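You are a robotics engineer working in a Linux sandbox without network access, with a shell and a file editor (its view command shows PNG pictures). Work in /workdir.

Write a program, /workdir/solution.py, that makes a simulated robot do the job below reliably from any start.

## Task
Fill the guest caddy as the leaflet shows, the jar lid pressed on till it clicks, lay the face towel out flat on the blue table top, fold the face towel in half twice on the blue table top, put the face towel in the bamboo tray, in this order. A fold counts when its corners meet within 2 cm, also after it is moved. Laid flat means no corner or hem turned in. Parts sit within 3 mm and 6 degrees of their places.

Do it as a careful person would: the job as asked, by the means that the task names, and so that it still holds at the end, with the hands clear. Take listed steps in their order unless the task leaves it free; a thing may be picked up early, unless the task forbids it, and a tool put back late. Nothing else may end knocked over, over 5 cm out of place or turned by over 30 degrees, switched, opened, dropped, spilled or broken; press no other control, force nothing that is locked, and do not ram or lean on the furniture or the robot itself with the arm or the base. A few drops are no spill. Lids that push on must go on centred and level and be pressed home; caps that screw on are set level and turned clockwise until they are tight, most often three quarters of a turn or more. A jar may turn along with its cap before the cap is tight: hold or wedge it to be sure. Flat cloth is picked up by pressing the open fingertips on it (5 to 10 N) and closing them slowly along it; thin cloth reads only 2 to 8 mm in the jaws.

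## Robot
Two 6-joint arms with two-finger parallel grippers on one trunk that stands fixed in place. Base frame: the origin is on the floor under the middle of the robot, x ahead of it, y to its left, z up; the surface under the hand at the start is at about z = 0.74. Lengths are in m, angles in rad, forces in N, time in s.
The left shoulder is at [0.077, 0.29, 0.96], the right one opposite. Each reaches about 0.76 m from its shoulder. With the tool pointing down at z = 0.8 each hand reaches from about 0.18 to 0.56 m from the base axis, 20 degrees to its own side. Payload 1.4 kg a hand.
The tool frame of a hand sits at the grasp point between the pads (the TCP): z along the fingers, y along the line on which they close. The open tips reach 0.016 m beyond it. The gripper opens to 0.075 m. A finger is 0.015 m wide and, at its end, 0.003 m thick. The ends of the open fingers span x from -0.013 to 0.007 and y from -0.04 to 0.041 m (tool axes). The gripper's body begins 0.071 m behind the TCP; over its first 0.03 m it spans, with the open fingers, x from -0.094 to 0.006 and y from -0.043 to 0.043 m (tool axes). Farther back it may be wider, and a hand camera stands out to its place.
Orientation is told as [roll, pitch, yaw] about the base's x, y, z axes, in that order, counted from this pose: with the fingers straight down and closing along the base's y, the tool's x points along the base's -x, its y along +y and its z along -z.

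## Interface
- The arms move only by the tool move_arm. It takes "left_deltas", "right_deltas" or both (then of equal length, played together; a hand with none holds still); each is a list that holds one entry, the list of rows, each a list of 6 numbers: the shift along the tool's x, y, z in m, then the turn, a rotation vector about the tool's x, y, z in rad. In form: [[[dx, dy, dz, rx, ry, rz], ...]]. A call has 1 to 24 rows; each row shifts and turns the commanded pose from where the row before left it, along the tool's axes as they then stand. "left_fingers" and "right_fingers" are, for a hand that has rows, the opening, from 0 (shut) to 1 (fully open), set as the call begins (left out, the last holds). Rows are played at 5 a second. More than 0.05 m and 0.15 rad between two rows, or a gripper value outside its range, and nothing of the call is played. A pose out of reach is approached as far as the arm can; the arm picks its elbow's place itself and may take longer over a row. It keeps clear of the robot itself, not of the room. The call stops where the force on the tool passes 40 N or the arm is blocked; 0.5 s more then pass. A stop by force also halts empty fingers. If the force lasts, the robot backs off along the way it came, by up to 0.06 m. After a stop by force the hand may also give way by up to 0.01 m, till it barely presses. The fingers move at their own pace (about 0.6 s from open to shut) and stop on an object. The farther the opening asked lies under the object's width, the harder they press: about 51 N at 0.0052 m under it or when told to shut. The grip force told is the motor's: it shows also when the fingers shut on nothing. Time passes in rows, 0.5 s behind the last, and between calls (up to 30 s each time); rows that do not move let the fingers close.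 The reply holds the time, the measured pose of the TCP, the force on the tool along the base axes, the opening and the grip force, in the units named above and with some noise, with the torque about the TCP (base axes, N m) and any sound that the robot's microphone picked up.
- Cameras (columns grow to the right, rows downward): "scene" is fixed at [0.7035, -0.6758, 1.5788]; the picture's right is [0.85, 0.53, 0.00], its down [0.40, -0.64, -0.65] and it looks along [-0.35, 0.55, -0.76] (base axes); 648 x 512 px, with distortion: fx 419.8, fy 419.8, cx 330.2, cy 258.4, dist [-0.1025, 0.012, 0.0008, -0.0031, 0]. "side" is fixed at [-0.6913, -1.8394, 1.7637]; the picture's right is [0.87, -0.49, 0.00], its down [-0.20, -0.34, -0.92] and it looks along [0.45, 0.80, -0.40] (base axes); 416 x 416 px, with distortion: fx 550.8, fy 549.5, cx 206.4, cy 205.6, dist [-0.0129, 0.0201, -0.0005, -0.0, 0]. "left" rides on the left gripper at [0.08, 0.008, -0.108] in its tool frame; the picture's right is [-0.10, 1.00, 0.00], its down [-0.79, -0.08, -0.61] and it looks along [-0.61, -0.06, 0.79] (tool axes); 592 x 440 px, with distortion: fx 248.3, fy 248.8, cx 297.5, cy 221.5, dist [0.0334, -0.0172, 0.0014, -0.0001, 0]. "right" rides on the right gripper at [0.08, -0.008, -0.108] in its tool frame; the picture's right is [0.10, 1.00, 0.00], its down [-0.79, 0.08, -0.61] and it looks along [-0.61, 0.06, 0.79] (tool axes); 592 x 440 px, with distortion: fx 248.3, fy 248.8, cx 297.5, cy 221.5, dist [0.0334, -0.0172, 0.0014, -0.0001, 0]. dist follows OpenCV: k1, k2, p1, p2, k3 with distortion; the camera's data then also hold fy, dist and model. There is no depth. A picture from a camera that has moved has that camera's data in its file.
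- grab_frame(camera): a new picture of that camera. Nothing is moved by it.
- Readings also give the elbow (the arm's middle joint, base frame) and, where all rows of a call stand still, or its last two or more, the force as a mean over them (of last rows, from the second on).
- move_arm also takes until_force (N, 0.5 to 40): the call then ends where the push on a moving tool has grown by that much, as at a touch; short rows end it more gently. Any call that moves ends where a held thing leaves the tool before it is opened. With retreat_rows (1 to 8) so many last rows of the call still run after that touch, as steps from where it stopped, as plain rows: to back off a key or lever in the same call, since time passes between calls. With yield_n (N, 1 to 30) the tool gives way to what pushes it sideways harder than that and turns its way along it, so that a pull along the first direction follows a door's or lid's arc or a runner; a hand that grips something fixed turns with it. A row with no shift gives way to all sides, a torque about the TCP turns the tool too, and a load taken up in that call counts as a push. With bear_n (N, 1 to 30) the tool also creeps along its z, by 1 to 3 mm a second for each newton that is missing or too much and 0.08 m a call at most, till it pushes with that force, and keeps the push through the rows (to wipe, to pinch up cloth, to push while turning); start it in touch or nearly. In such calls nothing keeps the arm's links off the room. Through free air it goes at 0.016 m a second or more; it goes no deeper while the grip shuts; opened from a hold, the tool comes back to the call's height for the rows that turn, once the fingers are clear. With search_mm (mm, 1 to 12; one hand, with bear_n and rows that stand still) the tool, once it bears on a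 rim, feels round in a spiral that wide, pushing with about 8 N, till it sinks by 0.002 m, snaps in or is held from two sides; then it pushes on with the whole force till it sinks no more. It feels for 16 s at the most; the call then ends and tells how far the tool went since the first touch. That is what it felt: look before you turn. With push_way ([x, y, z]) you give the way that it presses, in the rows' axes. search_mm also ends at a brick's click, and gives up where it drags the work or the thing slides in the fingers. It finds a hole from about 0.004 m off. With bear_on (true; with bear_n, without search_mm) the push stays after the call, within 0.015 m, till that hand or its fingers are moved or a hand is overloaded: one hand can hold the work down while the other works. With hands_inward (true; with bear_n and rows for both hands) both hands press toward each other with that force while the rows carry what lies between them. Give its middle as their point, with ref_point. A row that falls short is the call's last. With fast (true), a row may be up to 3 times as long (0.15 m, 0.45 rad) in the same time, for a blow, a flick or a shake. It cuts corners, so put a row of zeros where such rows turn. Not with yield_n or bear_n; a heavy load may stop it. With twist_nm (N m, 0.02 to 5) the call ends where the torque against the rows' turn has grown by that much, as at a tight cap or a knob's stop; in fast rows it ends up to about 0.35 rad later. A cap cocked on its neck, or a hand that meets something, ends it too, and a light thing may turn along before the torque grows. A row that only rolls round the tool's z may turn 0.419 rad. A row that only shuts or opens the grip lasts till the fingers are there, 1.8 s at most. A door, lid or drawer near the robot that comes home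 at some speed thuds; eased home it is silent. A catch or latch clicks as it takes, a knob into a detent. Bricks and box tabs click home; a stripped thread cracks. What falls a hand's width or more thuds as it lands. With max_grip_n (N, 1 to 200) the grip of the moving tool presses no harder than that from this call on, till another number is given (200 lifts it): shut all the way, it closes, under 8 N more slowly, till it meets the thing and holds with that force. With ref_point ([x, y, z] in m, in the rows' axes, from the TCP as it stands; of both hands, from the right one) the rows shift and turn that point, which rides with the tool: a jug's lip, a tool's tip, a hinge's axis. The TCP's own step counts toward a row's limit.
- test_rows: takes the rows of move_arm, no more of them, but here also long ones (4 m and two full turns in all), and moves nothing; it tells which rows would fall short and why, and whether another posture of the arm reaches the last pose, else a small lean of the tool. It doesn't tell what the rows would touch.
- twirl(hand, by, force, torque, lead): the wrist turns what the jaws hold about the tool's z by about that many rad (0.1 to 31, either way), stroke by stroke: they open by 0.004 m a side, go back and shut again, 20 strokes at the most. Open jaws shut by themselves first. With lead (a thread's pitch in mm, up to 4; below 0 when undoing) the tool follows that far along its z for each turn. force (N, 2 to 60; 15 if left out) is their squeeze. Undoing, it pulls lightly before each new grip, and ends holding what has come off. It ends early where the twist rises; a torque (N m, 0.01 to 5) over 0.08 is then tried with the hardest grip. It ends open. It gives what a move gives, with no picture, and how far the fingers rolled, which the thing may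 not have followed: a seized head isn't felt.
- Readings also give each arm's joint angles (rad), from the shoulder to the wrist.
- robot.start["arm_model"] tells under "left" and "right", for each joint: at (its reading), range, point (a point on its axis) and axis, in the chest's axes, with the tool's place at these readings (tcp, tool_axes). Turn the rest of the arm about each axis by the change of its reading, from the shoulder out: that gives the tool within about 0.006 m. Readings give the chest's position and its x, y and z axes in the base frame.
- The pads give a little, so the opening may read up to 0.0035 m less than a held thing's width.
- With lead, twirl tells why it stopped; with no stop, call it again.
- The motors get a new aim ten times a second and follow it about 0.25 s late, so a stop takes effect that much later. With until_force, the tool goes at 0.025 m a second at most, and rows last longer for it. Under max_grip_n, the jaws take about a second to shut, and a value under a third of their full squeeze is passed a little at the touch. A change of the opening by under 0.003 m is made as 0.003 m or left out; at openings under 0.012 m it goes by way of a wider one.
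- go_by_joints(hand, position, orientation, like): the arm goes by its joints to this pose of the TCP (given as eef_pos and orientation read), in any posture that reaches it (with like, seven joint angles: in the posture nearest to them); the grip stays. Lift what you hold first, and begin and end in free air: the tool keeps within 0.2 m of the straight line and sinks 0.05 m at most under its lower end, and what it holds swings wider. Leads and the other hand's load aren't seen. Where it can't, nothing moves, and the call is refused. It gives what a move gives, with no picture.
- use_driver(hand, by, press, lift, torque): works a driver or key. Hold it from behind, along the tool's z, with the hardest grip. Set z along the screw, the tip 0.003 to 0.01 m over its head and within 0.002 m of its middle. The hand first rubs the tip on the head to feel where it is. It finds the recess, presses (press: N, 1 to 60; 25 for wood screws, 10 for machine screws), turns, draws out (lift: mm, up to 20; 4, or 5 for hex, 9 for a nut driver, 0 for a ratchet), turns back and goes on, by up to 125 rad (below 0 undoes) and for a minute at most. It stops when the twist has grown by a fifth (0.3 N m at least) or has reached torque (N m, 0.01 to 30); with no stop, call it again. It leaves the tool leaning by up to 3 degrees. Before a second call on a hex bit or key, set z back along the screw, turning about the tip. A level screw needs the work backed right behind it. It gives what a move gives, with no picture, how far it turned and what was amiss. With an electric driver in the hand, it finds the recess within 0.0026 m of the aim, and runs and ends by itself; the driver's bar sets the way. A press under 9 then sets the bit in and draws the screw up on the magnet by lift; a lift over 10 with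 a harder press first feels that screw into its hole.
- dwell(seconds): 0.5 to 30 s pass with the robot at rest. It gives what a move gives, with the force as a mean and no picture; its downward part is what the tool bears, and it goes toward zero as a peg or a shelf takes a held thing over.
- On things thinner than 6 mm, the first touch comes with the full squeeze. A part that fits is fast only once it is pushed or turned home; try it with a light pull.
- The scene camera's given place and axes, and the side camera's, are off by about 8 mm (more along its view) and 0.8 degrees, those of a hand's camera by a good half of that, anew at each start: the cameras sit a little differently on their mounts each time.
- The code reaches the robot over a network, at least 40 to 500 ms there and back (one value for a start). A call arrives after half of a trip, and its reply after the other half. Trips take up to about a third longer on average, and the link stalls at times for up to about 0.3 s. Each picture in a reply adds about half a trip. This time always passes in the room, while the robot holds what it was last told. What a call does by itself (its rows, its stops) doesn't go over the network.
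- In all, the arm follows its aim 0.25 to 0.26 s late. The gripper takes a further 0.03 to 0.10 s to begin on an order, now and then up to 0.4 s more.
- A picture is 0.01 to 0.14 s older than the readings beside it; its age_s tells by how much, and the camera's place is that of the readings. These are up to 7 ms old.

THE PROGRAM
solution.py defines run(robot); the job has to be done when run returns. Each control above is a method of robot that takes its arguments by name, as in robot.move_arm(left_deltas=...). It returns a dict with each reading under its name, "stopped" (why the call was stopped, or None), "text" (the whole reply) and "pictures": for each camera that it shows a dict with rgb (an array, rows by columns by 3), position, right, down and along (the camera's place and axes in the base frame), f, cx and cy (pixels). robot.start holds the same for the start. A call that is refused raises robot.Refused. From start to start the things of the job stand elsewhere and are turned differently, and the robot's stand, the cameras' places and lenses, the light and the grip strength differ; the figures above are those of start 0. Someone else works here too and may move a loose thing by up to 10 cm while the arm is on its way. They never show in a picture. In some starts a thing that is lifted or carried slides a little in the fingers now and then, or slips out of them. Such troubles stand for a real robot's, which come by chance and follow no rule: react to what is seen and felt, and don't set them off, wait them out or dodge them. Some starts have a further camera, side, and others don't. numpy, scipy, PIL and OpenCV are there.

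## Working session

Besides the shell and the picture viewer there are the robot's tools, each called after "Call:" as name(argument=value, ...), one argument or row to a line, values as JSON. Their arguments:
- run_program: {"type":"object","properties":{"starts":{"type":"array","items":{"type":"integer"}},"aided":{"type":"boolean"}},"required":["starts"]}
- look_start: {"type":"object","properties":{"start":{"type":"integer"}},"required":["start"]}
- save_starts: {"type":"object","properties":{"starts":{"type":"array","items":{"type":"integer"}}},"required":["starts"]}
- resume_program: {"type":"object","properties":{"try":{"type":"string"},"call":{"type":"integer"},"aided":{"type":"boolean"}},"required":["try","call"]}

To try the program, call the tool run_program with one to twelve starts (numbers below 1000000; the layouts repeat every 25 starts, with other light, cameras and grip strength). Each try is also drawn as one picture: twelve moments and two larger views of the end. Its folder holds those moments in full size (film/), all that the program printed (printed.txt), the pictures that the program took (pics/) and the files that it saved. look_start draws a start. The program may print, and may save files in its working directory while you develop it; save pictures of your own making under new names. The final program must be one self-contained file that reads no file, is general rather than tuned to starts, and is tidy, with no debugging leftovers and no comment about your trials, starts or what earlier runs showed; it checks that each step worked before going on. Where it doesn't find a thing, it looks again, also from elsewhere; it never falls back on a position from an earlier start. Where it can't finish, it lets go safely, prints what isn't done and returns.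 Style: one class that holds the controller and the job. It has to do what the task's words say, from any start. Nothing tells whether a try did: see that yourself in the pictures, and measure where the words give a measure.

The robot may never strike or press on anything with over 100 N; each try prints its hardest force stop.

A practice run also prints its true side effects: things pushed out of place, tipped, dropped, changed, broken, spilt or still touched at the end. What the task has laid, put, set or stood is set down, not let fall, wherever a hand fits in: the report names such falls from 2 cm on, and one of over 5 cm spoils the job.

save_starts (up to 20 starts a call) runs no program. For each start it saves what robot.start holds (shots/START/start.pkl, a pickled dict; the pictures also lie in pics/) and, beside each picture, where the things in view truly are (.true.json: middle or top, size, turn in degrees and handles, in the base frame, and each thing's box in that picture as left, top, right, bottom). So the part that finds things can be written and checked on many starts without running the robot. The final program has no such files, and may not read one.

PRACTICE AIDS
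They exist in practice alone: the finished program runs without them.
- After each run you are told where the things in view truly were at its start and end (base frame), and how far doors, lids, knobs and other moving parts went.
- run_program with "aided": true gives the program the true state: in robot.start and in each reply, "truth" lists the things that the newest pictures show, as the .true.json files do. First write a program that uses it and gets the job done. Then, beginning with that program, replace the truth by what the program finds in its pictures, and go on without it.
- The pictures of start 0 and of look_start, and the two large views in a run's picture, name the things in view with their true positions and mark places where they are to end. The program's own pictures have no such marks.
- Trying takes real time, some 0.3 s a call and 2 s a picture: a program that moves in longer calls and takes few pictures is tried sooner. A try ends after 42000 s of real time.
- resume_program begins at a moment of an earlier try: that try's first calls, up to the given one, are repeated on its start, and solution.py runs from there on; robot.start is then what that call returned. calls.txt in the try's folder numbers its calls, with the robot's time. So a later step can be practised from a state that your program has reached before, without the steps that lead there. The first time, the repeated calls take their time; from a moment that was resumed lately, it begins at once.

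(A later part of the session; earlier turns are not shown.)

```bash
cd /workdir/runs; python - <<'E'
import glob,os,re
for r in ['040','041','042','043','044','046','047','048','049','050','051','052','053','054','055']:
    out=[]
    for d in sorted(glob.glob(r+'_start*')):
        try:
            t0=os.stat(d+'/solution.py').st_mtime; t1=os.stat(d+'/log.txt').st_mtime
            l=open(d+'/calls.txt').read().strip().split('\n')[-1].split()
            out.append('%s:%.0fs/%sc/%.0fm'%(d.split('start')[1],float(l[1]),l[0],(t1-t0)/60))
        except Exception as e: pass
    print(r,' '.join(out))
E
df -h /workdir | tail -1
```

```text
040 1:400s/261c/10m
041 1:335s/207c/25m
042 1:356s/230c/7m
043 1:333s/201c/30m
044 1:328s/201c/25m
046 1:465s/225c/39m 15:479s/210c/44m 26:405s/206c/34m 31:442s/212c/35m 32:424s/181c/27m 40:221s/117c/16m 51:344s/155c/22m 56:458s/219c/40m 57:305s/154c/18m 6:447s/216c/38m 65:419s/220c/34m 7:401s/185c/25m
047 1:316s/166c/17m 15:321s/160c/17m 26:233s/138c/13m 31:254s/147c/14m 40:41s/29c/1m 51:345s/156c/17m 56:281s/154c/14m 6:230s/132c/12m 65:348s/208c/21m 76:342s/191c/19m 81:291s/155c/16m 90:294s/148c/17m
048 1:284s/166c/18m 15:315s/139c/20m 26:170s/100c/8m 31:282s/161c/22m 40:398s/228c/25m 51:367s/189c/23m 56:365s/200c/24m 6:289s/148c/21m 65:214s/129c/16m 76:265s/148c/18m 81:305s/165c/21m 90:160s/78c/10m
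049 10:815s/422c/25m 18:835s/411c/26m 19:571s/287c/24m 2:772s/724c/31m 20:425s/264c/14m 22:688s/665c/27m 24:584s/358c/19m 3:435s/289c/15m 37:424s/317c/16m 38:491s/326c/25m 42:773s/423c/24m 5:422s/281c/14m
050 10:220s/114c/8m 18:256s/163c/9m 19:408s/234c/15m 2:205s/144c/7m 20:258s/176c/10m 22:215s/153c/8m 24:503s/283c/17m 3:1406s/779c/45m 37:247s/188c/10m 42:1704s/990c/56m 48:348s/282c/14m 5:1203s/834c/50m
051 10:198s/124c/7m 12:245s/171c/9m 13:519s/213c/17m 14:210s/140c/8m 16:275s/146c/11m 18:295s/177c/10m 19:269s/165c/9m 23:1062s/652c/44m 24:279s/156c/10m 3:470s/287c/16m 42:265s/189c/10m 5:412s/256c/16m
052 100:715s/401c/43m 101:579s/324c/34m 102:884s/470c/58m 104:52s/31c/2m 106:54s/30c/2m 107:520s/285c/23m 108:670s/336c/31m 109:46s/29c/2m 111:854s/430c/52m 117:158s/100c/6m 121:186s/102c/8m 122:577s/308c/33m
053 126:830s/446c/51m 128:1000s/474c/48m 129:1086s/576c/61m 130:1289s/617c/67m 131:836s/450c/49m 132:1074s/574c/61m 133:1306s/589c/69m 140:1076s/457c/64m 142:1384s/751c/75m 143:720s/398c/40m 144:1508s/649c/76m 145:980s/543c/55m
054 115:733s/386c/50m 151:710s/377c/49m 156:770s/475c/56m 165:755s/338c/43m 176:747s/376c/51m 181:779s/403c/51m 190:774s/450c/50m 201:790s/474c/59m 206:764s/372c/50m 215:723s/454c/46m 226:736s/499c/50m 231:730s/454c/50m
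055 153:1028s/543c/61m 155:1011s/547c/59m 167:987s/501c/61m 169:981s/516c/57m 170:999s/549c/63m 172:1027s/512c/57m 240:1017s/521c/59m 251:987s/525c/63m 256:984s/417c/55m 265:1023s/515c/65m 276:986s/500c/65m 281:1011s/499c/64m
/dev/vda        252G   17G   65G  20% /
```

```bash
cd /workdir/dev; S=.6 python t_looks.py 6 055_153:290:545 055_240:240:521
```

```text
(no output)
```

View /workdir/view/a.png

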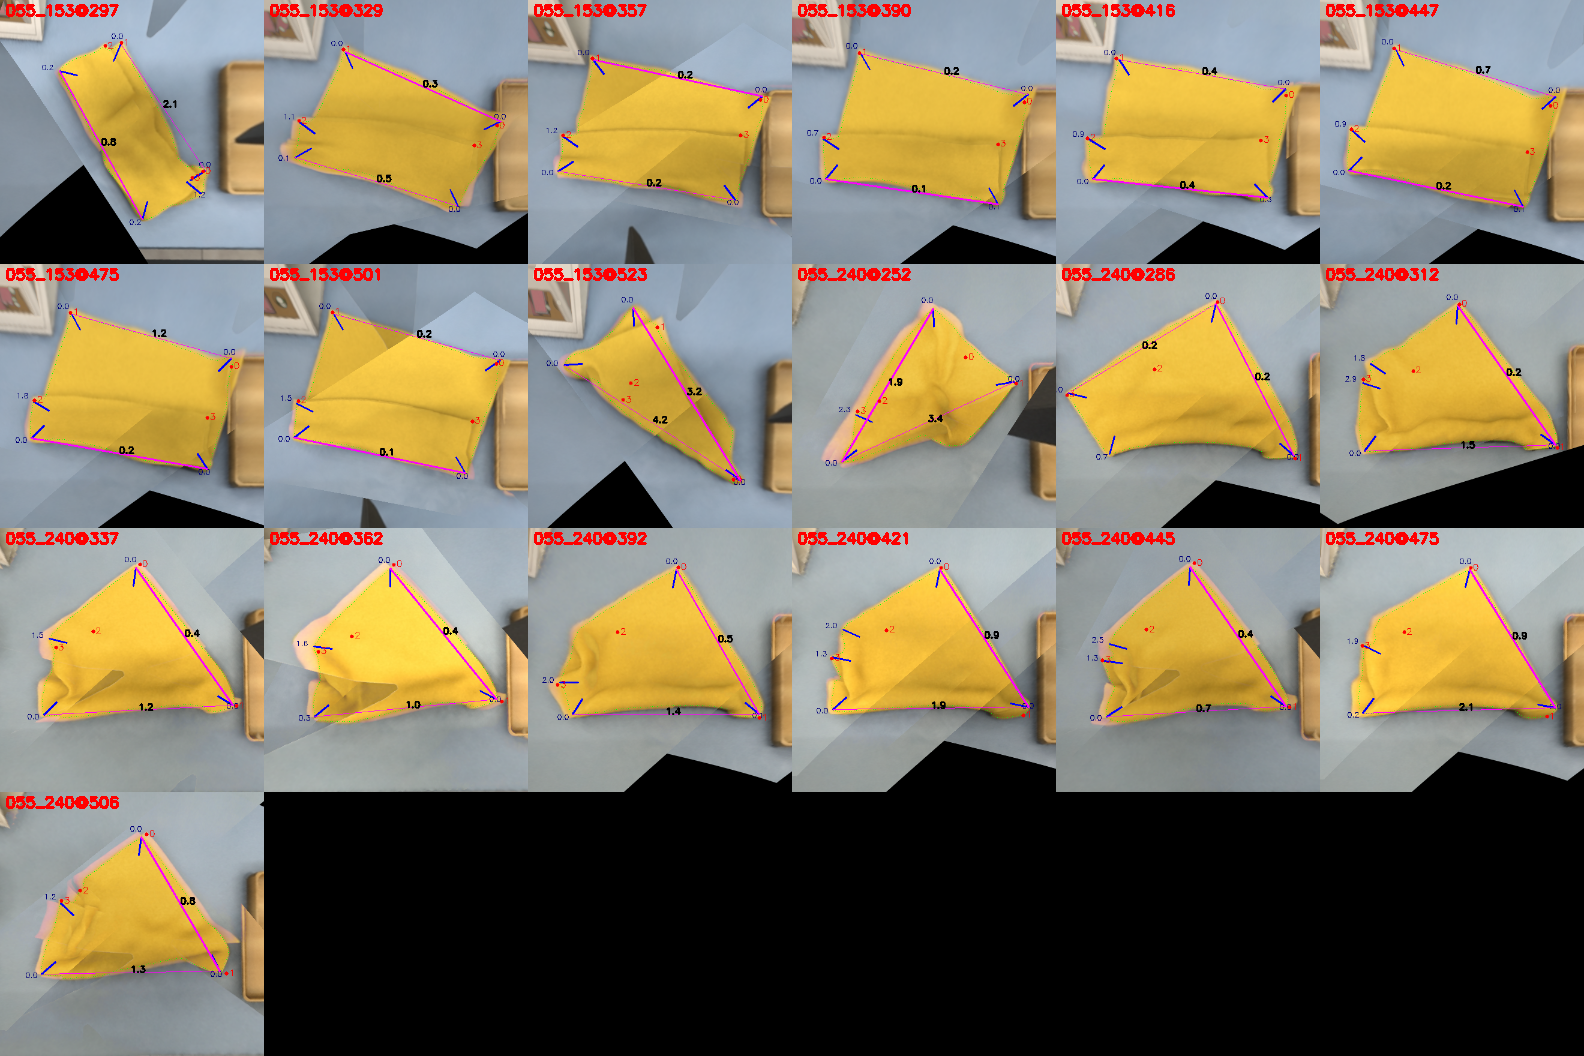

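```bash
cd /workdir; sed -n 248,278p src/70_towel.py; grep -n "PITCHES\|def plan_cost" -A2 src/*.py | head -30; cat src/57_plan.py | head -90
```

```text
    def pair(self, options):
        """The cheapest of each hand's options that keep the arms apart on their way; or None."""
        shares = np.linspace(0.0, 1.0, 4)
        for plan in sorted((dict(zip(options, choice)) for choice in product(*options.values())),
                           key=plan_cost):
            takes, puts = ([getattr(plan[hand], end) for hand in HANDS] for end in ("take", "put"))
            lines = swung([spot.tip for spot in takes], [spot.tip for spot in puts], shares)
            if all(self.apart({hand: tip_at(at(line[i], CLOTH), tool_axes(
                    *take.attitude + share * (put.attitude - take.attitude)))
                    for hand, line, take, put in zip(HANDS, lines, takes, puts)}, PINCH) > 0.02
                   for i, share in enumerate(shares)):
                return plan
        return None

    def plan_lay(self, hem, square):
        """How the hands take a hem and lay it along the near side of the square; or None.  With
        its ends the other way round, the towel is turned over."""
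        plans = []
        for over in (0, 1):
            options = {hand: [] for hand in HANDS}
            for hand, end, goal in zip(HANDS, np.roll(hem.ends, over), corners_of(square)):
                for twist, cost in TWISTS.items():
                    take = (cost < 1 or not over) and self.take_spot(hand, end, twist + over * np.pi / 2)
                    put = take and self.put_spot(hand, goal, twist)
                    if put:
                        cost *= max(1.0, end.turn / 1.6)
                        options[hand].append(Record(take=take, put=put,
                                                    cost=cost + take.cost + put.cost + 0.3 * over))
            plans.append(self.pair(options))
        return min(filter(None, plans), key=plan_cost, default=None)
src/37_body.py:122:def plan_cost(plan):
src/37_body.py-123-    return sum(option.cost for option in plan.values())
--
src/50_core.py:24:PITCHES = (0.0, 0.15, 0.3, 0.45, 0.6, 0.7, -0.2, -0.4, -0.6)
src/50_core.py-25-
src/50_core.py-26-
--
src/65_parts.py:54:            for pitch in PITCHES:
src/65_parts.py-55-                take, yaw = self.best_hold(name, thing, grip, pitch, True, but)
src/65_parts.py-56-                ahead, _, up = thing.axes[:, 2] @ yawed(yaw)
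--
src/70_towel.py:68:    def spot(self, hand, corners, tip, yaw, roll=0.0, opening=PINCH, pitches=PITCHES, but=()):
src/70_towel.py-69-        """The fingers' ends at a place by some corners, the hand as upright as can be; or None."""
src/70_towel.py-70-        yaw = self.facing(hand, tip, yaw)

    # ------------------------------------------------------------------------ choosing poses

    def solids(self, *but):
        return [solid_of(name, thing) for name, thing in self.things.items()
                if name not in but and name not in self.held] + [self.leaflet] * bool(self.leaflet)

    def reaches(self, hand, *poses, opening=OPENING):
        """Whether the arm takes these poses with something to spare."""
        arm = self.true_arm(hand)
        for p, axes in poses:
            if norm(p - 0.22 * axes[:, 2] - arm.points[1]) > 0.56:
                return False
            q, miss = reach(arm, p, axes, 0.08)
            if (miss > 5e-4 or body_gap(self.arms[hand], q, opening) < 0.0
                    or inverse(arm, p + 0.012 * unit(p - arm.points[1]), axes, q, 0.08)[1] > 5e-4):
                return False
        return True

    def room(self, hand, pose, opening, rise, solids):
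        """The gap that a hand keeps on its way down to a pose; -1 where it cannot get there."""
        poses = [raised(pose, height) for height in {0.0, rise / 2, rise}]
        least = min(gaps(hand_points(*pose, opening), solids).min() for pose in poses)
        return least if least > 0 and self.reaches(hand, *poses, opening=opening) else -1.0

    def apart(self, poses, opening=OPENING):
        return arms_gap(self.arms, {hand: reach(self.true_arm(hand), *poses[hand])[0]
                                    for hand in HANDS}, opening)

    def bearing(self, hand, p):
        return heading(at(p, 0.0) - self.arms[hand].points[0])

    def lifted(self, hand, pose, level):
        """The pose raised to a level, and drawn in or out as far as the arm needs for that."""
        p, axes = pose
        inward = unit(at(self.arms[hand].points[0] - p, 0.0))
        for pull in sorted(np.arange(-0.08, 0.2, 0.02), key=abs):
            high = at(p, max(p[2], level)) + pull * inward, axes
            if self.reaches(hand, high):
                return high
        return pose

    def leeway(self, paths, opening):
        """By how much moving hands keep farther from things than they should; below 0 if not."""
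        routes = self.routes(paths, 0.02)
        arms = {hand: self.true_arm(hand) for hand in HANDS}
        angles, solids, table = {hand: self.angles(hand) for hand in HANDS}, self.solids(), []
        solids += [self.heap] * bool(self.heap) + [TOP] * bool(self.held)
        for stage in zip(*routes.values()):
            angles.update(zip(routes, stage))
            row = [[arms_gap(self.arms, angles, opening) + 0.01]]
            for hand in routes:
                p, axes, joints, _ = forward(arms[hand], angles[hand])
                points = [hand_points(p, axes, opening)] + [
                    (np.vstack(SHAPES[name].bodies) @ grip.axes.T + grip.p) @ axes.T + p
                    for name, grip in self.held.items() if grip.hand == hand]
                row += [[body_gap(self.arms[hand], angles[hand], opening) + 0.01],
                        gaps(np.vstack(points), solids), gaps(joints[3:], solids) - 0.04]
            table.append(np.concatenate(row))
        wanted = np.minimum(0.02, np.minimum(table[0], table[-1]) - 0.004)
        return (np.array(table) - wanted).min()

    def ways(self, goals):
        """Paths to the goals, the lowest first; a part is rather carried round things than over."""
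        yield {hand: [goal] for hand, goal in goals.items()}
        if self.held and list(goals) == ["left"]:
            (p, axes), (end, end_axes) = self.pose("left"), goals["left"]
            aside = at(turned_left(unit((end - p)[:2])), 0.0)
            for shift, share in product((0.0, 0.05, -0.05, 0.1, -0.1), (0.7, 0.5, 0.3, 0.0)):
                spot = p + share * (end - p) + shift * aside
                turned = rot(share * rotvec(end_axes @ axes.T)) @ axes
                via = [(at(spot, z), turned) for z in (p[2], max(p[2], end[2]))]
                if spot[0] > self.near_edge() + 0.03 and self.reaches("left", *via):
                    yield {"left": [*via, goals["left"]]}
        for level in np.arange(0.8, 1.01, 0.02) if self.held else (0.82, 0.86, 0.9, 0.95, 1.0):
            yield {hand: [self.lifted(hand, pose, level) for pose in (self.pose(hand), goal)] + [goal]
                   for hand, goal in goals.items()}

    def near_edge(self):
        return max(self.table_front or 0.0, STAND.half[0] - 0.02)

    def travel(self, goals, opening=None):
        """Takes hands to their poses by the lowest way that is clear."""
        fingers = None if opening is None else dict.fromkeys(goals, opening)
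        width = opening or max(self.reading[hand + "_opening"] for hand in goals)
        for _ in range(2):
            ways = []
            for paths in self.ways(goals):
                ways.append((self.leeway(paths, width), paths))
                if ways[-1][0] >= 0:
```

```bash
cd /workdir/dev; cat t_plan3.py | head -50; cat > t_why.py <<'E'
# t_why.py RUN_START:call ... : which takes and puts exist for the best hems at a look
from lib import *
import re
def look_at(r,b,D=None,S=None):
    L=open(f'/workdir/runs/{r}/log.txt').read().split('\n'); D=D or run_log(r); S=S or states(r); a=0
    for l in L:
        m=re.match(r'\[(\d+) \d+\] (\S+)',l)
        if not m: continue
        if m[2].endswith('.end') or m[2] in('find','check_seated'): a=int(m[1])
        if m[2]=='see_towel':
            if int(m[1])==b: break
            a=int(m[1])
    views=[]
    for k in sorted(S):
        if a<k<=b:
            J=job_at(D,S,k); n=k
            while n+1<=b and n+1 not in S and D['calls'][n][1].get('camera')==D['calls'][k-1][1].get('camera'): n+=1
            h=D['calls'][k-1][1]['camera']; J.robot.r=min((D['calls'][j-1][2] for j in range(k,n+1)),key=lambda rr:glare(make_view(rr['pictures'][h]))); views.append(J.look(h))
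    return J,views,cloth_outline(views)
if __name__=='__main__':
  for arg in sys.argv[1:]:
    r,b=arg.split(':'); J,views,cl=look_at(r.replace('_','_start'),int(b)); sq=J.towel_place(); print(arg,'square',sq.round(3).tolist())
    for hem in hems(cl)[:2]:
        print(' hem %.1f'%hem.doubt,[(e.xy.round(3).tolist(),round(heading(e.inward),2)) for e in hem.ends])
        for over in (0,1):
            for hand,end,goal in zip(HANDS,np.roll(hem.ends,over),corners_of(sq)):
                o=[]
                for tw in TWISTS:
                    t=J.take_spot(hand,end,tw+over*np.pi/2); p=J.put_spot(hand,goal,tw)
                    o.append('%s:%s/%s'%(tw,t and t.attitude[:2].round(1).tolist(),p and p.attitude[:2].round(1).tolist()))
                print('  over',over,hand,' '.join(o))
E
python t_why.py 055_153:357 055_153:447 055_240:312 055_240:421
```

```text
from t_plan import *
import re
for s in [3,5,12,17,18,19,20,22]:
    J,T=true_job(s)
    v=make_view(load(s)['pictures']['scene']); v.own=np.zeros(v.rgb.shape[:2],np.uint8)
    rgb=cv2.blur(v.rgb,(3,3))+4; m=(np.log(rgb[...,2]/rgb[...,1])<-.8)&(rgb[...,0]>80)
    y,_=plan_map([v],[m],CLOTH); J.cloth=PLAN[::10,::10][y[::10,::10]>.35]; J.cloth=J.cloth[norm(J.cloth-T['face towel']['centre'][:2])<.16] if 'face towel' in T else J.cloth[:0]
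    t0=time.time(); out=[]
    for n in SEATS:
        if n not in J.things: out.append(n+' ?'); J.things[n]=J.seat(n); J.seated.append(n); continue
        for a in range(3):
            if J.plan_hold(n,J.seat(n),ROOMY if a<2 else .001) is None:
                J.pick=lambda *a:None; J.set_down=lambda o,pl:(out.append('MOVE %s %s->%s'%(o,J.things[o].p[:2],pl.p[:2])),J.things.update({o:pl}))
                if not J.make_room(n,ROOMY if a<2 else .001): out.append('noroom'); break
        P=J.plan_hold(n,J.seat(n)); p=J.things[n].p
        out.append('%s NONE(%.2f,%.2f)'%(n,*p[:2]) if P is None else '%s%d %.2f %+.1f %+.1f %2.0f'%(n[:2],HOLDS[n].grips.index(P.grip),P.pitch,P.yaw,P.put_yaw,P.value*1000)); J.things[n]=J.seat(n); J.seated.append(n)
    print(s,len(J.cloth),' | '.join(o for o in out if not re.search(' 1[0-4]$',o)),'%.0fs'%(time.time()-t0))
055_153:357 square [[0.316, 0.119], [0.257, -0.17], [0.546, -0.229], [0.605, 0.06]]
 hem 0.2 [([0.452, -0.218], 2.27), ([0.513, 0.063], -2.51)]
  over 0 left -0.8:None/[-1.8, 0.0] 2.35:None/[1.4, 0.0] 0.8:None/[-0.2, 0.0] -2.35:None/None
  over 0 right -0.8:None/[1.4, 0.0] 2.35:None/[-1.8, -0.2] 0.8:None/[-0.2, 0.0] -2.35:None/None
  over 1 left -0.8:None/[-1.8, 0.0] 2.35:None/[1.4, 0.0] 0.8:None/[-0.2, 0.0] -2.35:None/None
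  over 1 right -0.8:None/[1.4, 0.0] 2.35:None/[-1.8, -0.2] 0.8:None/[-0.2, 0.0] -2.35:None/None
 hem 0.2 [([0.326, 0.122], -0.98), ([0.279, -0.173], 0.63)]
  over 0 left -0.8:[-1.8, 0.0]/[-1.8, 0.0] 2.35:[1.4, 0.0]/[1.4, 0.0] 0.8:[-0.2, 0.0]/[-0.2, 0.0] -2.35:None/None
  over 0 right -0.8:[1.4, 0.0]/[1.4, 0.0] 2.35:None/[-1.8, -0.2] 0.8:[-0.2, 0.0]/[-0.2, 0.0] -2.35:None/None
  over 1 left -0.8:None/[-1.8, 0.0] 2.35:[-1.7, 0.3]/[1.4, 0.0] 0.8:None/[-0.2, 0.0] -2.35:None/None
  over 1 right -0.8:None/[1.4, 0.0] 2.35:[1.4, 0.2]/[-1.8, -0.2] 0.8:[2.9, 0.0]/[-0.2, 0.0] -2.35:[-0.2, 0.0]/None
055_153:447 square [[0.316, 0.119], [0.257, -0.17], [0.546, -0.229], [0.605, 0.06]]
 hem 0.2 [([0.336, 0.113], -0.76), ([0.276, -0.176], 0.46)]
  over 0 left -0.8:[-1.6, 0.0]/[-1.8, 0.0] 2.35:[1.6, -0.2]/[1.4, 0.0] 0.8:[0.0, 0.0]/[-0.2, 0.0] -2.35:None/None
  over 0 right -0.8:[1.3, 0.0]/[1.4, 0.0] 2.35:None/[-1.8, -0.2] 0.8:[-0.3, 0.0]/[-0.2, 0.0] -2.35:None/None
  over 1 left -0.8:None/[-1.8, 0.0] 2.35:[-1.9, 0.3]/[1.4, 0.0] 0.8:None/[-0.2, 0.0] -2.35:None/None
  over 1 right -0.8:None/[1.4, 0.0] 2.35:[1.6, 0.2]/[-1.8, -0.2] 0.8:None/[-0.2, 0.0] -2.35:[0.0, 0.2]/None
 hem 0.7 [([0.459, -0.231], 2.32), ([0.538, 0.035], -2.71)]
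  over 0 left -0.8:None/[-1.8, 0.0] 2.35:None/[1.4, 0.0] 0.8:None/[-0.2, 0.0] -2.35:None/None
  over 0 right -0.8:None/[1.4, 0.0] 2.35:[1.2, 0.6]/[-1.8, -0.2] 0.8:None/[-0.2, 0.0] -2.35:None/None
  over 1 left -0.8:None/[-1.8, 0.0] 2.35:None/[1.4, 0.0] 0.8:None/[-0.2, 0.0] -2.35:None/None
  over 1 right -0.8:None/[1.4, 0.0] 2.35:None/[-1.8, -0.2] 0.8:None/[-0.2, 0.0] -2.35:None/None
055_240:312 square [[0.284, 0.114], [0.284, -0.181], [0.578, -0.181], [0.578, 0.114]]
 hem 0.2 [([0.308, -0.196], 0.94), ([0.54, -0.033], 3.06)]
  over 0 left -0.8:None/[-1.6, 0.0] 2.35:None/[1.6, -0.4] 0.8:None/[0.0, 0.0] -2.35:[-1.4, 0.3]/None
  over 0 right -0.8:None/[1.6, 0.0] 2.35:[0.7, 0.4]/[-1.6, 0.0] 0.8:None/[-0.0, 0.0] -2.35:None/None
  over 1 left -0.8:None/[-1.6, 0.0] 2.35:None/[1.6, -0.4] 0.8:[-0.9, 0.3]/[0.0, 0.0] -2.35:None/None
  over 1 right -0.8:[0.2, -0.2]/[1.6, 0.0] 2.35:None/[-1.6, 0.0] 0.8:[-1.4, 0.2]/[-0.0, 0.0] -2.35:[1.7, 0.0]/None
 hem 1.5 [([0.298, 0.122], -0.64), ([0.308, -0.196], 0.94)]
  over 0 left -0.8:[-1.4, 0.0]/[-1.6, 0.0] 2.35:None/[1.6, -0.4] 0.8:[0.2, 0.0]/[0.0, 0.0] -2.35:None/None
  over 0 right -0.8:[1.7, 0.0]/[1.6, 0.0] 2.35:[-1.4, 0.2]/[-1.6, 0.0] 0.8:None/[-0.0, 0.0] -2.35:None/None
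  over 1 left -0.8:None/[-1.6, 0.0] 2.35:[-1.4, 0.3]/[1.6, -0.4] 0.8:None/[0.0, 0.0] -2.35:None/None
  over 1 right -0.8:None/[1.6, 0.0] 2.35:[1.7, 0.2]/[-1.6, 0.0] 0.8:None/[-0.0, 0.0] -2.35:[0.1, 0.2]/None
055_240:421 square [[0.284, 0.114], [0.284, -0.181], [0.578, -0.181], [0.578, 0.114]]
 hem 0.9 [([0.315, -0.203], 1.38), ([0.544, -0.055], 2.94)]
  over 0 left -0.8:None/[-1.6, 0.0] 2.35:None/[1.6, -0.6] 0.8:None/[0.0, 0.0] -2.35:[-1.0, 0.4]/None
  over 0 right -0.8:None/[1.6, 0.0] 2.35:[0.6, 0.3]/[-1.6, 0.0] 0.8:None/[-0.0, 0.0] -2.35:None/None
  over 1 left -0.8:None/[-1.6, 0.0] 2.35:None/[1.6, -0.6] 0.8:[-1.0, 0.4]/[0.0, 0.0] -2.35:None/None
  over 1 right -0.8:None/[1.6, 0.0] 2.35:None/[-1.6, 0.0] 0.8:[-1.0, 0.4]/[-0.0, 0.0] -2.35:[2.2, 0.0]/None
 hem 1.9 [([0.311, 0.123], -0.83), ([0.315, -0.203], 1.38)]
  over 0 left -0.8:[-1.6, 0.0]/[-1.6, 0.0] 2.35:[1.5, -0.2]/[1.6, -0.6] 0.8:[-0.0, 0.0]/[0.0, 0.0] -2.35:None/None
  over 0 right -0.8:[2.2, 0.0]/[1.6, 0.0] 2.35:[-1.0, 0.4]/[-1.6, 0.0] 0.8:None/[-0.0, 0.0] -2.35:None/None
  over 1 left -0.8:None/[-1.6, 0.0] 2.35:[-1.0, 0.4]/[1.6, -0.6] 0.8:None/[0.0, 0.0] -2.35:None/None
  over 1 right -0.8:None/[1.6, 0.0] 2.35:[1.5, 0.2]/[-1.6, 0.0] 0.8:[3.1, -0.4]/[-0.0, 0.0] -2.35:[-0.1, 0.2]/None
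```

```bash
cd /workdir/dev; ls -la /tmp/*.pkl *.pkl 2>/dev/null; cat > mk_looks.py <<'E'
# mk_looks.py RUNS : caches every see_towel with what went before and after
from lib import *
import re,ast
for run in sys.argv[1:]:
  out=[]
  for d in sorted(glob.glob('/workdir/runs/%s_start*'%run)):
    r=d.split('/')[-1]
    try: L=open(d+'/log.txt').read().split('\n'); D=run_log(r); S=states(r)
    except Exception as e: print(r,e); continue
    a=0; steps=[]; prev=None
    for l in L:
        m=re.match(r'\[(\d+) \d+\] (\S+)',l)
        if not m: continue
        if m[2] in ('LAY','STEP','TROUBLE') or m[2].endswith(('.p1','.end')): steps.append(l)
        if m[2].endswith('.end') or m[2] in('find','check_seated'): a=int(m[1])
        if m[2]=='see_towel':
            b=int(m[1]); views=[]
            try:
                for k in sorted(S):
                    if a<k<=b:
                        J=job_at(D,S,k); n=k
                        while n+1<=b and n+1 not in S and D['calls'][n][1].get('camera')==D['calls'][k-1][1].get('camera'): n+=1
                        h=D['calls'][k-1][1]['camera']; J.robot.r=min((D['calls'][j-1][2] for j in range(k,n+1)),key=lambda rr:glare(make_view(rr['pictures'][h]))); views.append(J.look(h))
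                cl=cloth_outline(views); t=towel_truth(J.robot.r)
                pic=top(views,cl.middle,.22)[0][:440,:440]
                e=dict(run=r,call=b,cloth=vars(cl),truth=t,before=steps,after=None,pic=cv2.imencode('.jpg',pic)[1],state=S[max(k for k in S if k<=b)])
                if prev: prev['after']=steps
                out.append(e); prev=e
            except Exception as ex: print(r,b,repr(ex)); prev=None
            a=b; steps=[]
    if prev: prev['after']=steps
    pickle.dump(out,open('/workdir/dev/looks_%s.pkl'%run,'wb'))
  print(run,len(out),flush=True)
E
(OMP_NUM_THREADS=1 python mk_looks.py 055 052 > /tmp/mk1.txt 2>&1 &) ; (OMP_NUM_THREADS=1 python mk_looks.py 054 053 > /tmp/mk2.txt 2>&1 &) ; sleep 1; echo started
```

```text
-rw-r--r-- 1 agent agent    148159 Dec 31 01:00 /tmp/fric.pkl
-rw-r--r-- 1 agent agent  52813528 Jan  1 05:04 /tmp/half.pkl
-rw-r--r-- 1 agent agent 550445701 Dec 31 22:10 /tmp/held.pkl
-rw-r--r-- 1 agent agent   1661953 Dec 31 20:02 /tmp/lag.pkl
-rw-r--r-- 1 agent agent   1185881 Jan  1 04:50 /tmp/ridge.pkl
-rw-r--r-- 1 agent agent  54676374 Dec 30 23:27 fits.pkl
started
```

```bash
cd /workdir; cat runs/055_start251/printed.txt; grep -n "tray" runs/055_start251/log.txt | cut -c1-200 | head; sed -n 170,199p runs/055_start251/log.txt | cut -c1-220; ls runs/055_start251/film
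```

```text
Towel: missed a layer of the towel
Towel: stopped in row 3 (right hand): the held thing left the tool; the commanded pose is now the measured one
Towel: missed a layer of the towel
Towel: the towel is not where it was seen
                                            ^^^^^^^^^^^^^^^^^^^^^^^^^^
SystemError: limit

8:[12 15] find ['caddy [-3.6, -1.8, 0.0] -0.1deg', 'tray none', 'dish [-0.4, -6.0, 0.0] -2.1deg', 'soap [-1.2, -3.3, 0.0] -0.5deg', 'jar [-3.4, -0.5, 0.0]', 'lid [-1.1, -2.7, 0.0]', 'bottle [0.7, -3.3
243:    if _T[0] > T_END + 130 * (STEP[0] in ('f2', 'even', 'tray')): raise SystemError('limit')
[392 735] down.end [[457, -316, 748], [463, -327, 748], [457, -312, 764], [452, -314, 743]] open 0.28 near [4, 13, 4, 5] wide 17 [43.6, 42.2] []
[405 754] look [[457, -316, 748], [463, -327, 748], [457, -312, 764], [452, -314, 743]] open 0.28 near [4, 13, 4, 5] wide 17 [74.6, 74.9] []
[405 754] see_towel neat [2, 3] seen 1.00 area 0.0222 [[321, -172], [311, -314], [463, -328], [469, -172]] sides [143, 152, 155, 148] missing [5, 2, 3, 9] misfit 6 rag [7, 8, 15] hems [0.6, 1.9, 1.9]
[405 754] STEP even 
[405 754] VARIANT move {'shares': (0.7, 0.42, 0.0), 'opening': 0.058, 'roll': 0.42}
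[408 762] near right [463, -329] [0, -1]
[409 764] settle tries 0 err [-0.5, -1.3, 1.1] from [-0.5, -1.3, 1.1] 
[412 769] STOP stopped in row 3 (right hand): the held thing left the tool; the commanded pose is now the measured one
[413 770] grip [(0.03, 0.1)]
[414 773] TROUBLE even stopped in row 3 (right hand): the held thing left the tool; the commanded pose is now the measured one
[415 773] even.end [[452, -332, 748], [456, -344, 748], [451, -331, 764], [447, -331, 743]] open 0.27 near [1, 13, 1, 4] wide 16 [74.6, 30.0] []
[415 773] STEP down 
[416 775] grip [(0.0429, 0.0), (0.0419, 0.0)]
[418 776] down.end [[452, -332, 748], [456, -344, 748], [451, -331, 764], [447, -331, 743]] open 0.27 near [1, 13, 1, 4] wide 16 [42.9, 41.9] []
[421 780] look [[452, -332, 748], [456, -344, 748], [451, -331, 764], [447, -331, 743]] open 0.27 near [1, 13, 1, 4] wide 16 [42.9, 74.9] []
[421 780] see_towel neat [2, 3] seen 1.00 area 0.0225 [[327, -179], [305, -320], [456, -347], [475, -191]] sides [143, 153, 157, 148] missing [5, 1, 4, 8] misfit 5 rag [5, 8, 13] hems [1.0, 1.7, 2.0]
[421 780] STEP even 
[421 780] VARIANT move {'shares': (0.0,), 'opening': 0.066, 'roll': 0.34}
[423 784] near right [457, -346] [2, 1]
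[426 788] settle tries 2 err [-2.0, 0.1, -1.8] from [5.3, -1.3, 1.2] 
[429 793] grip [(0.03, 0.1)]
[430 796] TROUBLE even missed a layer of the towel
[431 796] even.end [[445, -341, 747], [449, -370, 766], [441, -360, 773], [437, -339, 743]] open 0.28 near [8, 13, 13, 8] wide 33 [42.9, 30.0] []
[431 796] STEP down 
[432 797] grip [(0.0429, 0.0), (0.0419, 0.0)]
[434 798] down.end [[445, -341, 747], [449, -370, 766], [441, -360, 773], [437, -339, 743]] open 0.28 near [8, 13, 13, 8] wide 33 [42.9, 41.9] []
[440 810] look [[445, -341, 747], [449, -370, 766], [441, -360, 773], [437, -339, 743]] open 0.28 near [8, 13, 13, 8] wide 33 [74.9, 74.9] []
[440 810] see_towel neat [] seen 1.00 area 0.0238 [[330, -188], [302, -334], [446, -384], [479, -218]] sides [149, 153, 169, 152] missing [7, 12, 1, 6] misfit 11 rag [27, 26, 12] hems [2.3, 2.4, 3.9]
[440 810] STEP tug (0.36,)
[448 823] settle tries 2 err [-1.5, -0.3, -1.5] from [1.3, -3.0, 1.5] 
00_0s.png
01_147s.png
02_266s.png
03_426s.png
04_610s.png
05_702s.png
06_735s.png
07_780s.png
08_849s.png
09_959s.png
10_970s.png
11_987s.png
```

```bash
cd /workdir/dev; cat > e1.py <<'E'
import pickle,numpy as np,cv2
D=pickle.load(open('/workdir/runs/055_start251/log.pkl','rb'))
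last=None
for i,(n,kw,rr) in enumerate(D['calls']):
    t=next((t for t in rr.get('truth') or [] if t['name']=='bamboo tray' and 'centre' in t),None)
    if t:
        k=(np.round(t['centre'],3).tolist(),t['yaw'])
        if k!=last: print(i+1,n,rr['time_s'],k)
        last=k
for i in range(495,525):
    n,kw,rr=D['calls'][i]
    if n!='grab_frame': print(i+1,round(rr['time_s']),*[(np.round(rr[h+'_eef_pos'],3).tolist(),np.round(rr[h+'_wrist_force']).tolist()) for h in('left','right')],rr.get('stopped'))
E
python e1.py
```

```text
1 move_arm 2.3 ([0.455, -0.47, 0.751], -90.0)
450 move_arm 831.2 ([0.454, -0.456, 0.751], -90.0)
451 move_arm 832.2 ([0.45, -0.456, 0.753], -90.0)
453 move_arm 836.6 ([0.472, -0.292, 1.104], -67.0)
454 move_arm 842.7 ([0.454, -0.229, 0.909], -66.0)
455 move_arm 845.5 ([0.363, -0.35, 0.758], -66.0)
456 move_arm 847.3 ([0.364, -0.353, 0.751], -66.0)
485 move_arm 905.6 ([0.357, -0.345, 0.751], -65.0)
486 move_arm 906.8 ([0.353, -0.336, 0.751], -65.0)
509 move_arm 957.1 ([0.35, -0.33, 0.751], -65.0)
496 930 ([0.289, 0.422, 0.99], [4.0, 1.0, 3.0]) ([0.287, -0.412, 0.991], [2.0, -1.0, 0.0]) None
497 934 ([0.289, 0.422, 0.99], [2.0, 0.0, 3.0]) ([0.319, -0.036, 0.815], [-2.0, -2.0, 1.0]) None
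499 935 ([0.289, 0.422, 0.99], [3.0, 1.0, 1.0]) ([0.321, -0.034, 0.789], [0.0, 1.0, 2.0]) None
500 936 ([0.289, 0.422, 0.99], [3.0, 1.0, 0.0]) ([0.32, -0.033, 0.788], [1.0, 0.0, 1.0]) None
501 937 ([0.289, 0.422, 0.99], [2.0, 1.0, 0.0]) ([0.319, -0.032, 0.788], [1.0, -0.0, 0.0]) None
502 940 ([0.289, 0.422, 0.989], [2.0, 1.0, 2.0]) ([0.321, -0.033, 0.76], [-1.0, -0.0, 7.0]) None
503 942 ([0.289, 0.422, 0.989], [3.0, 0.0, 1.0]) ([0.321, -0.038, 0.76], [0.0, 0.0, 8.0]) None
504 943 ([0.289, 0.422, 0.989], [3.0, -0.0, 1.0]) ([0.318, -0.037, 0.768], [-2.0, -1.0, -3.0]) None
506 947 ([0.289, 0.422, 0.989], [2.0, 1.0, 0.0]) ([0.394, -0.125, 1.107], [-5.0, -4.0, -5.0]) None
507 953 ([0.288, 0.422, 0.989], [2.0, 1.0, 1.0]) ([0.388, -0.165, 0.896], [5.0, 2.0, 0.0]) None
508 955 ([0.288, 0.422, 0.989], [2.0, -0.0, 1.0]) ([0.318, -0.264, 0.778], [-0.0, 1.0, 3.0]) None
509 957 ([0.288, 0.422, 0.989], [2.0, 1.0, 2.0]) ([0.317, -0.269, 0.777], [1.0, 0.0, 2.0]) None
510 958 ([0.288, 0.422, 0.989], [2.0, 1.0, 1.0]) ([0.317, -0.269, 0.839], [0.0, 0.0, -4.0]) None
513 961 ([0.288, 0.422, 0.989], [2.0, -0.0, 1.0]) ([0.392, -0.165, 1.033], [-5.0, -3.0, -3.0]) None
515 965 ([0.288, 0.422, 0.989], [2.0, 1.0, 1.0]) ([0.286, -0.412, 0.991], [4.0, -2.0, 2.0]) None
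516 969 ([0.332, -0.096, 0.963], [-4.0, 7.0, -4.0]) ([0.286, -0.412, 0.991], [2.0, -0.0, 1.0]) None
519 981 ([0.29, 0.425, 0.994], [4.0, 2.0, 2.0]) ([0.286, -0.412, 0.99], [3.0, -1.0, 2.0]) None
520 984 ([0.29, 0.425, 0.994], [2.0, 0.0, 1.0]) ([0.421, -0.216, 0.816], [-6.0, -1.0, 0.0]) None
523 986 ([0.289, 0.425, 0.994], [1.0, -1.0, -0.0]) ([0.421, -0.216, 0.816], [-4.0, -1.0, 0.0]) None
524 987 ([0.289, 0.425, 0.994], [-1.0, -1.0, -1.0]) ([0.42, -0.216, 0.837], [1.0, -0.0, -1.0]) None
```

View /workdir/runs/055_start251/film.png

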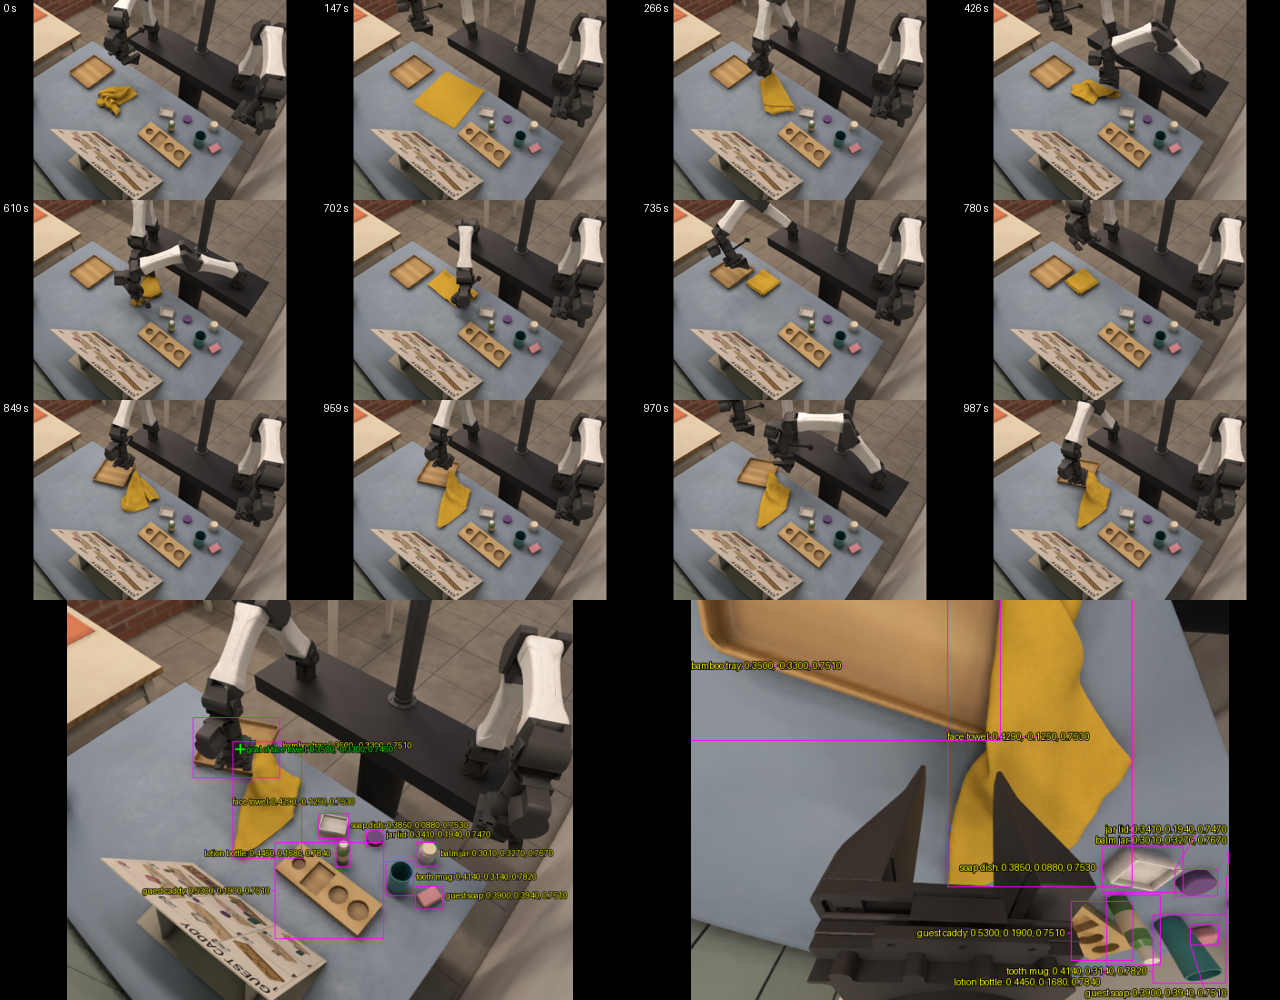

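```bash
cd /workdir/dev; cat t_ch.py; python t_ch.py 054 055 2>&1 | cut -c1-230 | tail -70; cat /tmp/mk1.txt /tmp/mk2.txt
```

```text
# chain f1 -> f2 -> even -> tray: corners against the lowest right one, in (ahead,left)
import re,glob,ast,sys,numpy as np
N=np.linalg.norm
for d in sorted(sum((glob.glob('/workdir/runs/%s_start*'%r) for r in sys.argv[1:]),[])):
    s=d.split('start')[-1]; o=None; c=None; on=False
    for l in open(d+'/log.txt'):
        m=re.match(r'\[(\d+) \d+\] (\S+) (\[\[.*?\]\]) open (\S+) .*wide (\d+) \[(.*?)\] (.*)',l)
        if 'STEP f1' in l:
            k=np.argsort(np.arctan2(*(c-c.mean(0))[:,1::-1].T)); o=np.roll(k,-np.argmin(c[k,:2]@[1,-1]))
        if 'STEP f2' in l:
            BL,BR,TR,TL=c[o]; u=(BL+TL-BR-TR)[:2]; u/=N(u); a=np.array([u[1],-u[0]]); on=True
            f=lambda v:'%4d,%4d'%(v[:2]@a,v[:2]@u)
            print(s,l.split()[0],'half: TR-BR',f(TR-BR),'TL-BL',f(TL-BL),'z',c[o,2]-743)
        if 'STEP tug' in l or 'LAY' in l: on=False
        if m: c=np.array(ast.literal_eval(m[3]),float)
        if not on: continue
        if 'VARIANT' in l: print('     ',l.split('VARIANT')[1].strip().replace("'",''))
        if 'BITE' in l or 'TROUBLE in' in l: print('     ',l.strip()[:100])
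        if 'see_towel' in l: print('         ',re.sub(r'\[\[.*?\]\]|seen.*area \S+|hems.*','',l.strip())[:140])
        if m and m[2] not in('look','down.end','END') and not re.match(r'(even|tray)\.c3',m[2]):
            BL,BR,TR,TL=c[o]; t=ast.literal_eval(m[7])
            print('   %-9s w%3s j %s | TR %s TL %s BL %s z %s'%(m[2],m[5],m[6].split(',')[1],f(TR-BR),f(TL-BR),f(BL-BR),' '.join('%3d'%(p[2]-743) for p in (BR,TR,TL,BL))),'| tip',f(np.array(t[-1])-BR) if t else '')
   f2.s1     w279 j  4.0 | TR    8,   9 TL   -2, 273 BL  -15, 278 z   0   0  23   0 | tip  -43, 260
      [191 388] BITE [38, -53] pitch 0.15 corner [462, -21]
   f2.c2     w137 j  4.0 | TR    8,   9 TL    1, 131 BL   -7, 136 z   0   0 123 112 | tip 
   f2.c3     w 24 j  4.0 | TR    8,   9 TL    8,  14 BL    0,  23 z   0   1  30  26 | tip  -39,  28
   f2.end    w 25 j  23.8 | TR    8,   8 TL    8,   3 BL   10,  22 z   0   1  10  21 | tip 
          [202 405] see_towel neat [2, 3]   sides [149, 153, 153, 149] missing [6, 2, 7, 4] misfit 5 rag [5, 16, 8] 
      move {shares: (0.7, 0.42, 0.0), opening: 0.058, roll: 0.42}
   even.s1   w 21 j  8.6 | TR   10,   0 TL   16,   4 BL   18,   8 z  15  10  29  33 | tip  -27,  19
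      [212 422] BITE [38, 51] pitch 0.0 corner [464, -323]
   even.c2   w 23 j  8.4 | TR   11,  -2 TL   17,   7 BL   18,  13 z 175 175 188 192 | tip 
   even.c4   w 18 j  8.6 | TR   10,   0 TL   16,   0 BL   17,   2 z  18  16  33  40 | tip  -28,  17
   even.end  w 26 j  29.6 | TR   10,   5 TL   14,  -1 BL   22,  13 z   1   1  14  17 | tip 
          [227 451] see_towel neat [3]   sides [131, 134, 153, 149] missing [9, 2, 9, 9] misfit 8 rag [13, 20, 14] 
          [234 470] see_towel neat [3]   sides [132, 133, 153, 150] missing [9, 2, 8, 9] misfit 8 rag [15, 21, 13] 
276 [333 half: TR-BR    5,   4 TL-BL    4,   2 z [0. 4. 8. 5.]
   f2.s1     w275 j  4.2 | TR    4,   5 TL   -8, 254 BL  -18, 273 z   4   8  21   7 | tip  -46, 252
      [339 682] BITE [44, -53] pitch 0.15 corner [459, -25]
   f2.c2     w152 j  4.0 | TR    4,   4 TL   -6, 126 BL  -19, 150 z   4   8 118 117 | tip 
   f2.c3     w 37 j  3.8 | TR    4,   4 TL   -2,   9 BL  -20,  30 z   4   9  28  41 | tip  -42,  22
   f2.end    w 21 j  23.8 | TR    4,   4 TL    0,   0 BL   -5,  19 z   3   8  13  31 | tip 
          [350 698] see_towel neat [2, 3]   sides [144, 145, 152, 146] missing [6, 5, 5, 5] misfit 4 rag [9, 10, 8] 
      move {shares: (0.0,), opening: 0.058, roll: 0.42}
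   even.end  w 11 j  30.2 | TR    5,   1 TL    1,  -4 BL    0,   5 z   2   9   9  26 | tip 
          [364 723] see_towel neat [2, 3]   sides [143, 145, 156, 150] missing [5, 3, 6, 7] misfit 4 rag [5, 11, 10] 
      move {shares: (0.0,), opening: 0.058, roll: 0.42}
   even.end  w 13 j  29.8 | TR    5,   1 TL    0,  -9 BL    1,   0 z   5  11  14  27 | tip 
          [380 745] see_towel neat [2, 3]   sides [144, 144, 150, 145] missing [4, 4, 3, 8] misfit 5 rag [9, 11, 12] 
      move {shares: (0.0,), opening: 0.058, roll: 0.42}
   even.s1   w  9 j  8.8 | TR    5,   5 TL    1,   2 BL    4,   8 z   5  12  13  41 | tip  -27,  33
      [386 756] BITE [36, 57] pitch 0.0 corner [425, -338]
   even.c2   w 23 j  6.0 | TR   10,  17 TL    6,  14 BL    8,  21 z 173 171 177 206 | tip 
   even.c4   w 14 j  6.0 | TR    1,   8 TL   -2,   4 BL   -6,  -3 z   1  13  16  46 | tip  -35,  30
   even.end  w 18 j  30.0 | TR   -1,   3 TL  -11, -10 BL   -7, -11 z   2  10   3  25 | tip 
          [398 775] see_towel neat [2, 3]   sides [146, 139, 160, 150] missing [6, 2, 7, 7] misfit 5 rag [5, 12, 11] 
      move {shares: (0.7, 0.42, 0.0), opening: 0.058, roll: 0.42}
   even.end  w 17 j  30.2 | TR   -2,   0 TL  -10, -13 BL   -7, -15 z   0   8   1  20 | tip 
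          [419 819] see_towel neat [2, 3]   sides [142, 140, 156, 150] missing [4, 2, 6, 5] misfit 4 rag [6, 10, 7] 
281 [166 half: TR-BR    5,   5 TL-BL   16,   4 z [0. 0. 1. 0.]
   f2.s1     w268 j  3.5 | TR    5,   4 TL   -8, 263 BL   -6, 268 z   0   1  40  14 | tip  -25, 255
      [176 374] BITE [28, -37] pitch 0.45 corner [454, 134]
   f2.c2     w133 j  3.5 | TR    5,   4 TL   -8, 113 BL   -9, 132 z   0   1 133 107 | tip 
   f2.c3     w 29 j  3.5 | TR    5,   5 TL   -2,  -9 BL   -7,  18 z   0   2  44  35 | tip  -22,   7
   f2.end    w 31 j  24.5 | TR    5,   5 TL    8, -23 BL    2,   6 z   0   2   0  20 | tip 
          [187 389] see_towel neat [2, 3]   sides [134, 159, 173, 152] missing [11, 2, 10, 10] misfit 8 rag [6, 16, 15] 
      move {shares: (0.7, 0.42, 0.0), opening: 0.066, roll: 0.34}
   even.end  w 11 j  30.2 | TR    2,   4 TL    1,  -6 BL   -1,   1 z   0   5   3  29 | tip 
          [204 418] see_towel neat [2, 3]   sides [137, 157, 157, 156] missing [11, 3, 2, 9] misfit 8 rag [7, 11, 16] 
      move {shares: (0.7, 0.42, 0.0), opening: 0.058, roll: 0.42}
   even.end  w 32 j  30.2 | TR    4,   3 TL    1, -27 BL   -3,  -6 z   0   4   0  25 | tip 
          [219 442] see_towel neat [2, 3]   sides [133, 157, 175, 157] missing [12, 1, 11, 9] misfit 8 rag [6, 16, 15] 
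      move {shares: (0.0,), opening: 0.058, roll: 0.42}
   even.s1   w 13 j  9.2 | TR    4,   2 TL    4,  -2 BL   -5,   5 z   0   3   7  33 | tip  -33,  18
      [227 453] BITE [37, 53] pitch 0.0 corner [546, -194]
   even.c2   w108 j  6.3 | TR    4,   1 TL   20,  98 BL    7, 107 z   0   4 177 201 | tip 
   even.c4   w 31 j  6.0 | TR    5,   2 TL    3,  30 BL   -8,  29 z   0   4  18  43 | tip  -34,  48
   even.end  w 28 j  30.0 | TR    6,   3 TL    3,  25 BL   -9,  26 z   0   4  11  35 | tip 
          [242 476] see_towel neat [2, 3]   sides [155, 149, 145, 153] missing [10, 4, 4, 2] misfit 7 rag [9, 16, 7] 
      move {shares: (0.7, 0.42, 0.0), opening: 0.058, roll: 0.42}
   even.s1   w 25 j  10.7 | TR    6,  -9 TL    8,   7 BL   -6,  11 z  -1  14  10  32 | tip  -22,  25
      [253 495] BITE [32, 51] pitch 0.0 corner [542, -163]
   even.c2   w 27 j  10.0 | TR    4,  -4 TL    6,  11 BL  -11,  17 z 174 187 178 198 | tip 
   even.c4   w 21 j  10.0 | TR   10,  -9 TL   13,   9 BL   -4,   4 z   4  19  19  41 | tip  -16,  22
   even.end  w 22 j  30.0 | TR    5,  -9 TL    4,   9 BL  -12,   4 z   0   2  11  36 | tip 
          [265 513] see_towel neat [2, 3]   sides [150, 133, 148, 151] missing [14, 8, 1, 2] misfit 9 rag [17, 10, 7] 
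      move {shares: (0.0,), opening: 0.066, roll: 0.34}
   tray.end  w 26 j  29.5 | TR    0, -10 TL   -6,   3 BL  -16,   9 z   0   7  12  39 | tip 
          [283 539] see_towel neat [2]   sides [157, 144, 146, 148] missing [11, 6, 0, 3] misfit 7 rag [19, 5, 7] 
      move {shares: (0.0,), opening: 0.066, roll: 0.34}
   tray.end  w 29 j  29.7 | TR    3,  -7 TL  -24, -10 BL  -20,   8 z   0   4   4  27 | tip 
          [303 572] see_towel neat [3]   sides [147, 141, 158, 149] missing [9, 6, 10, 4] misfit 8 rag [16, 21, 7] 
```

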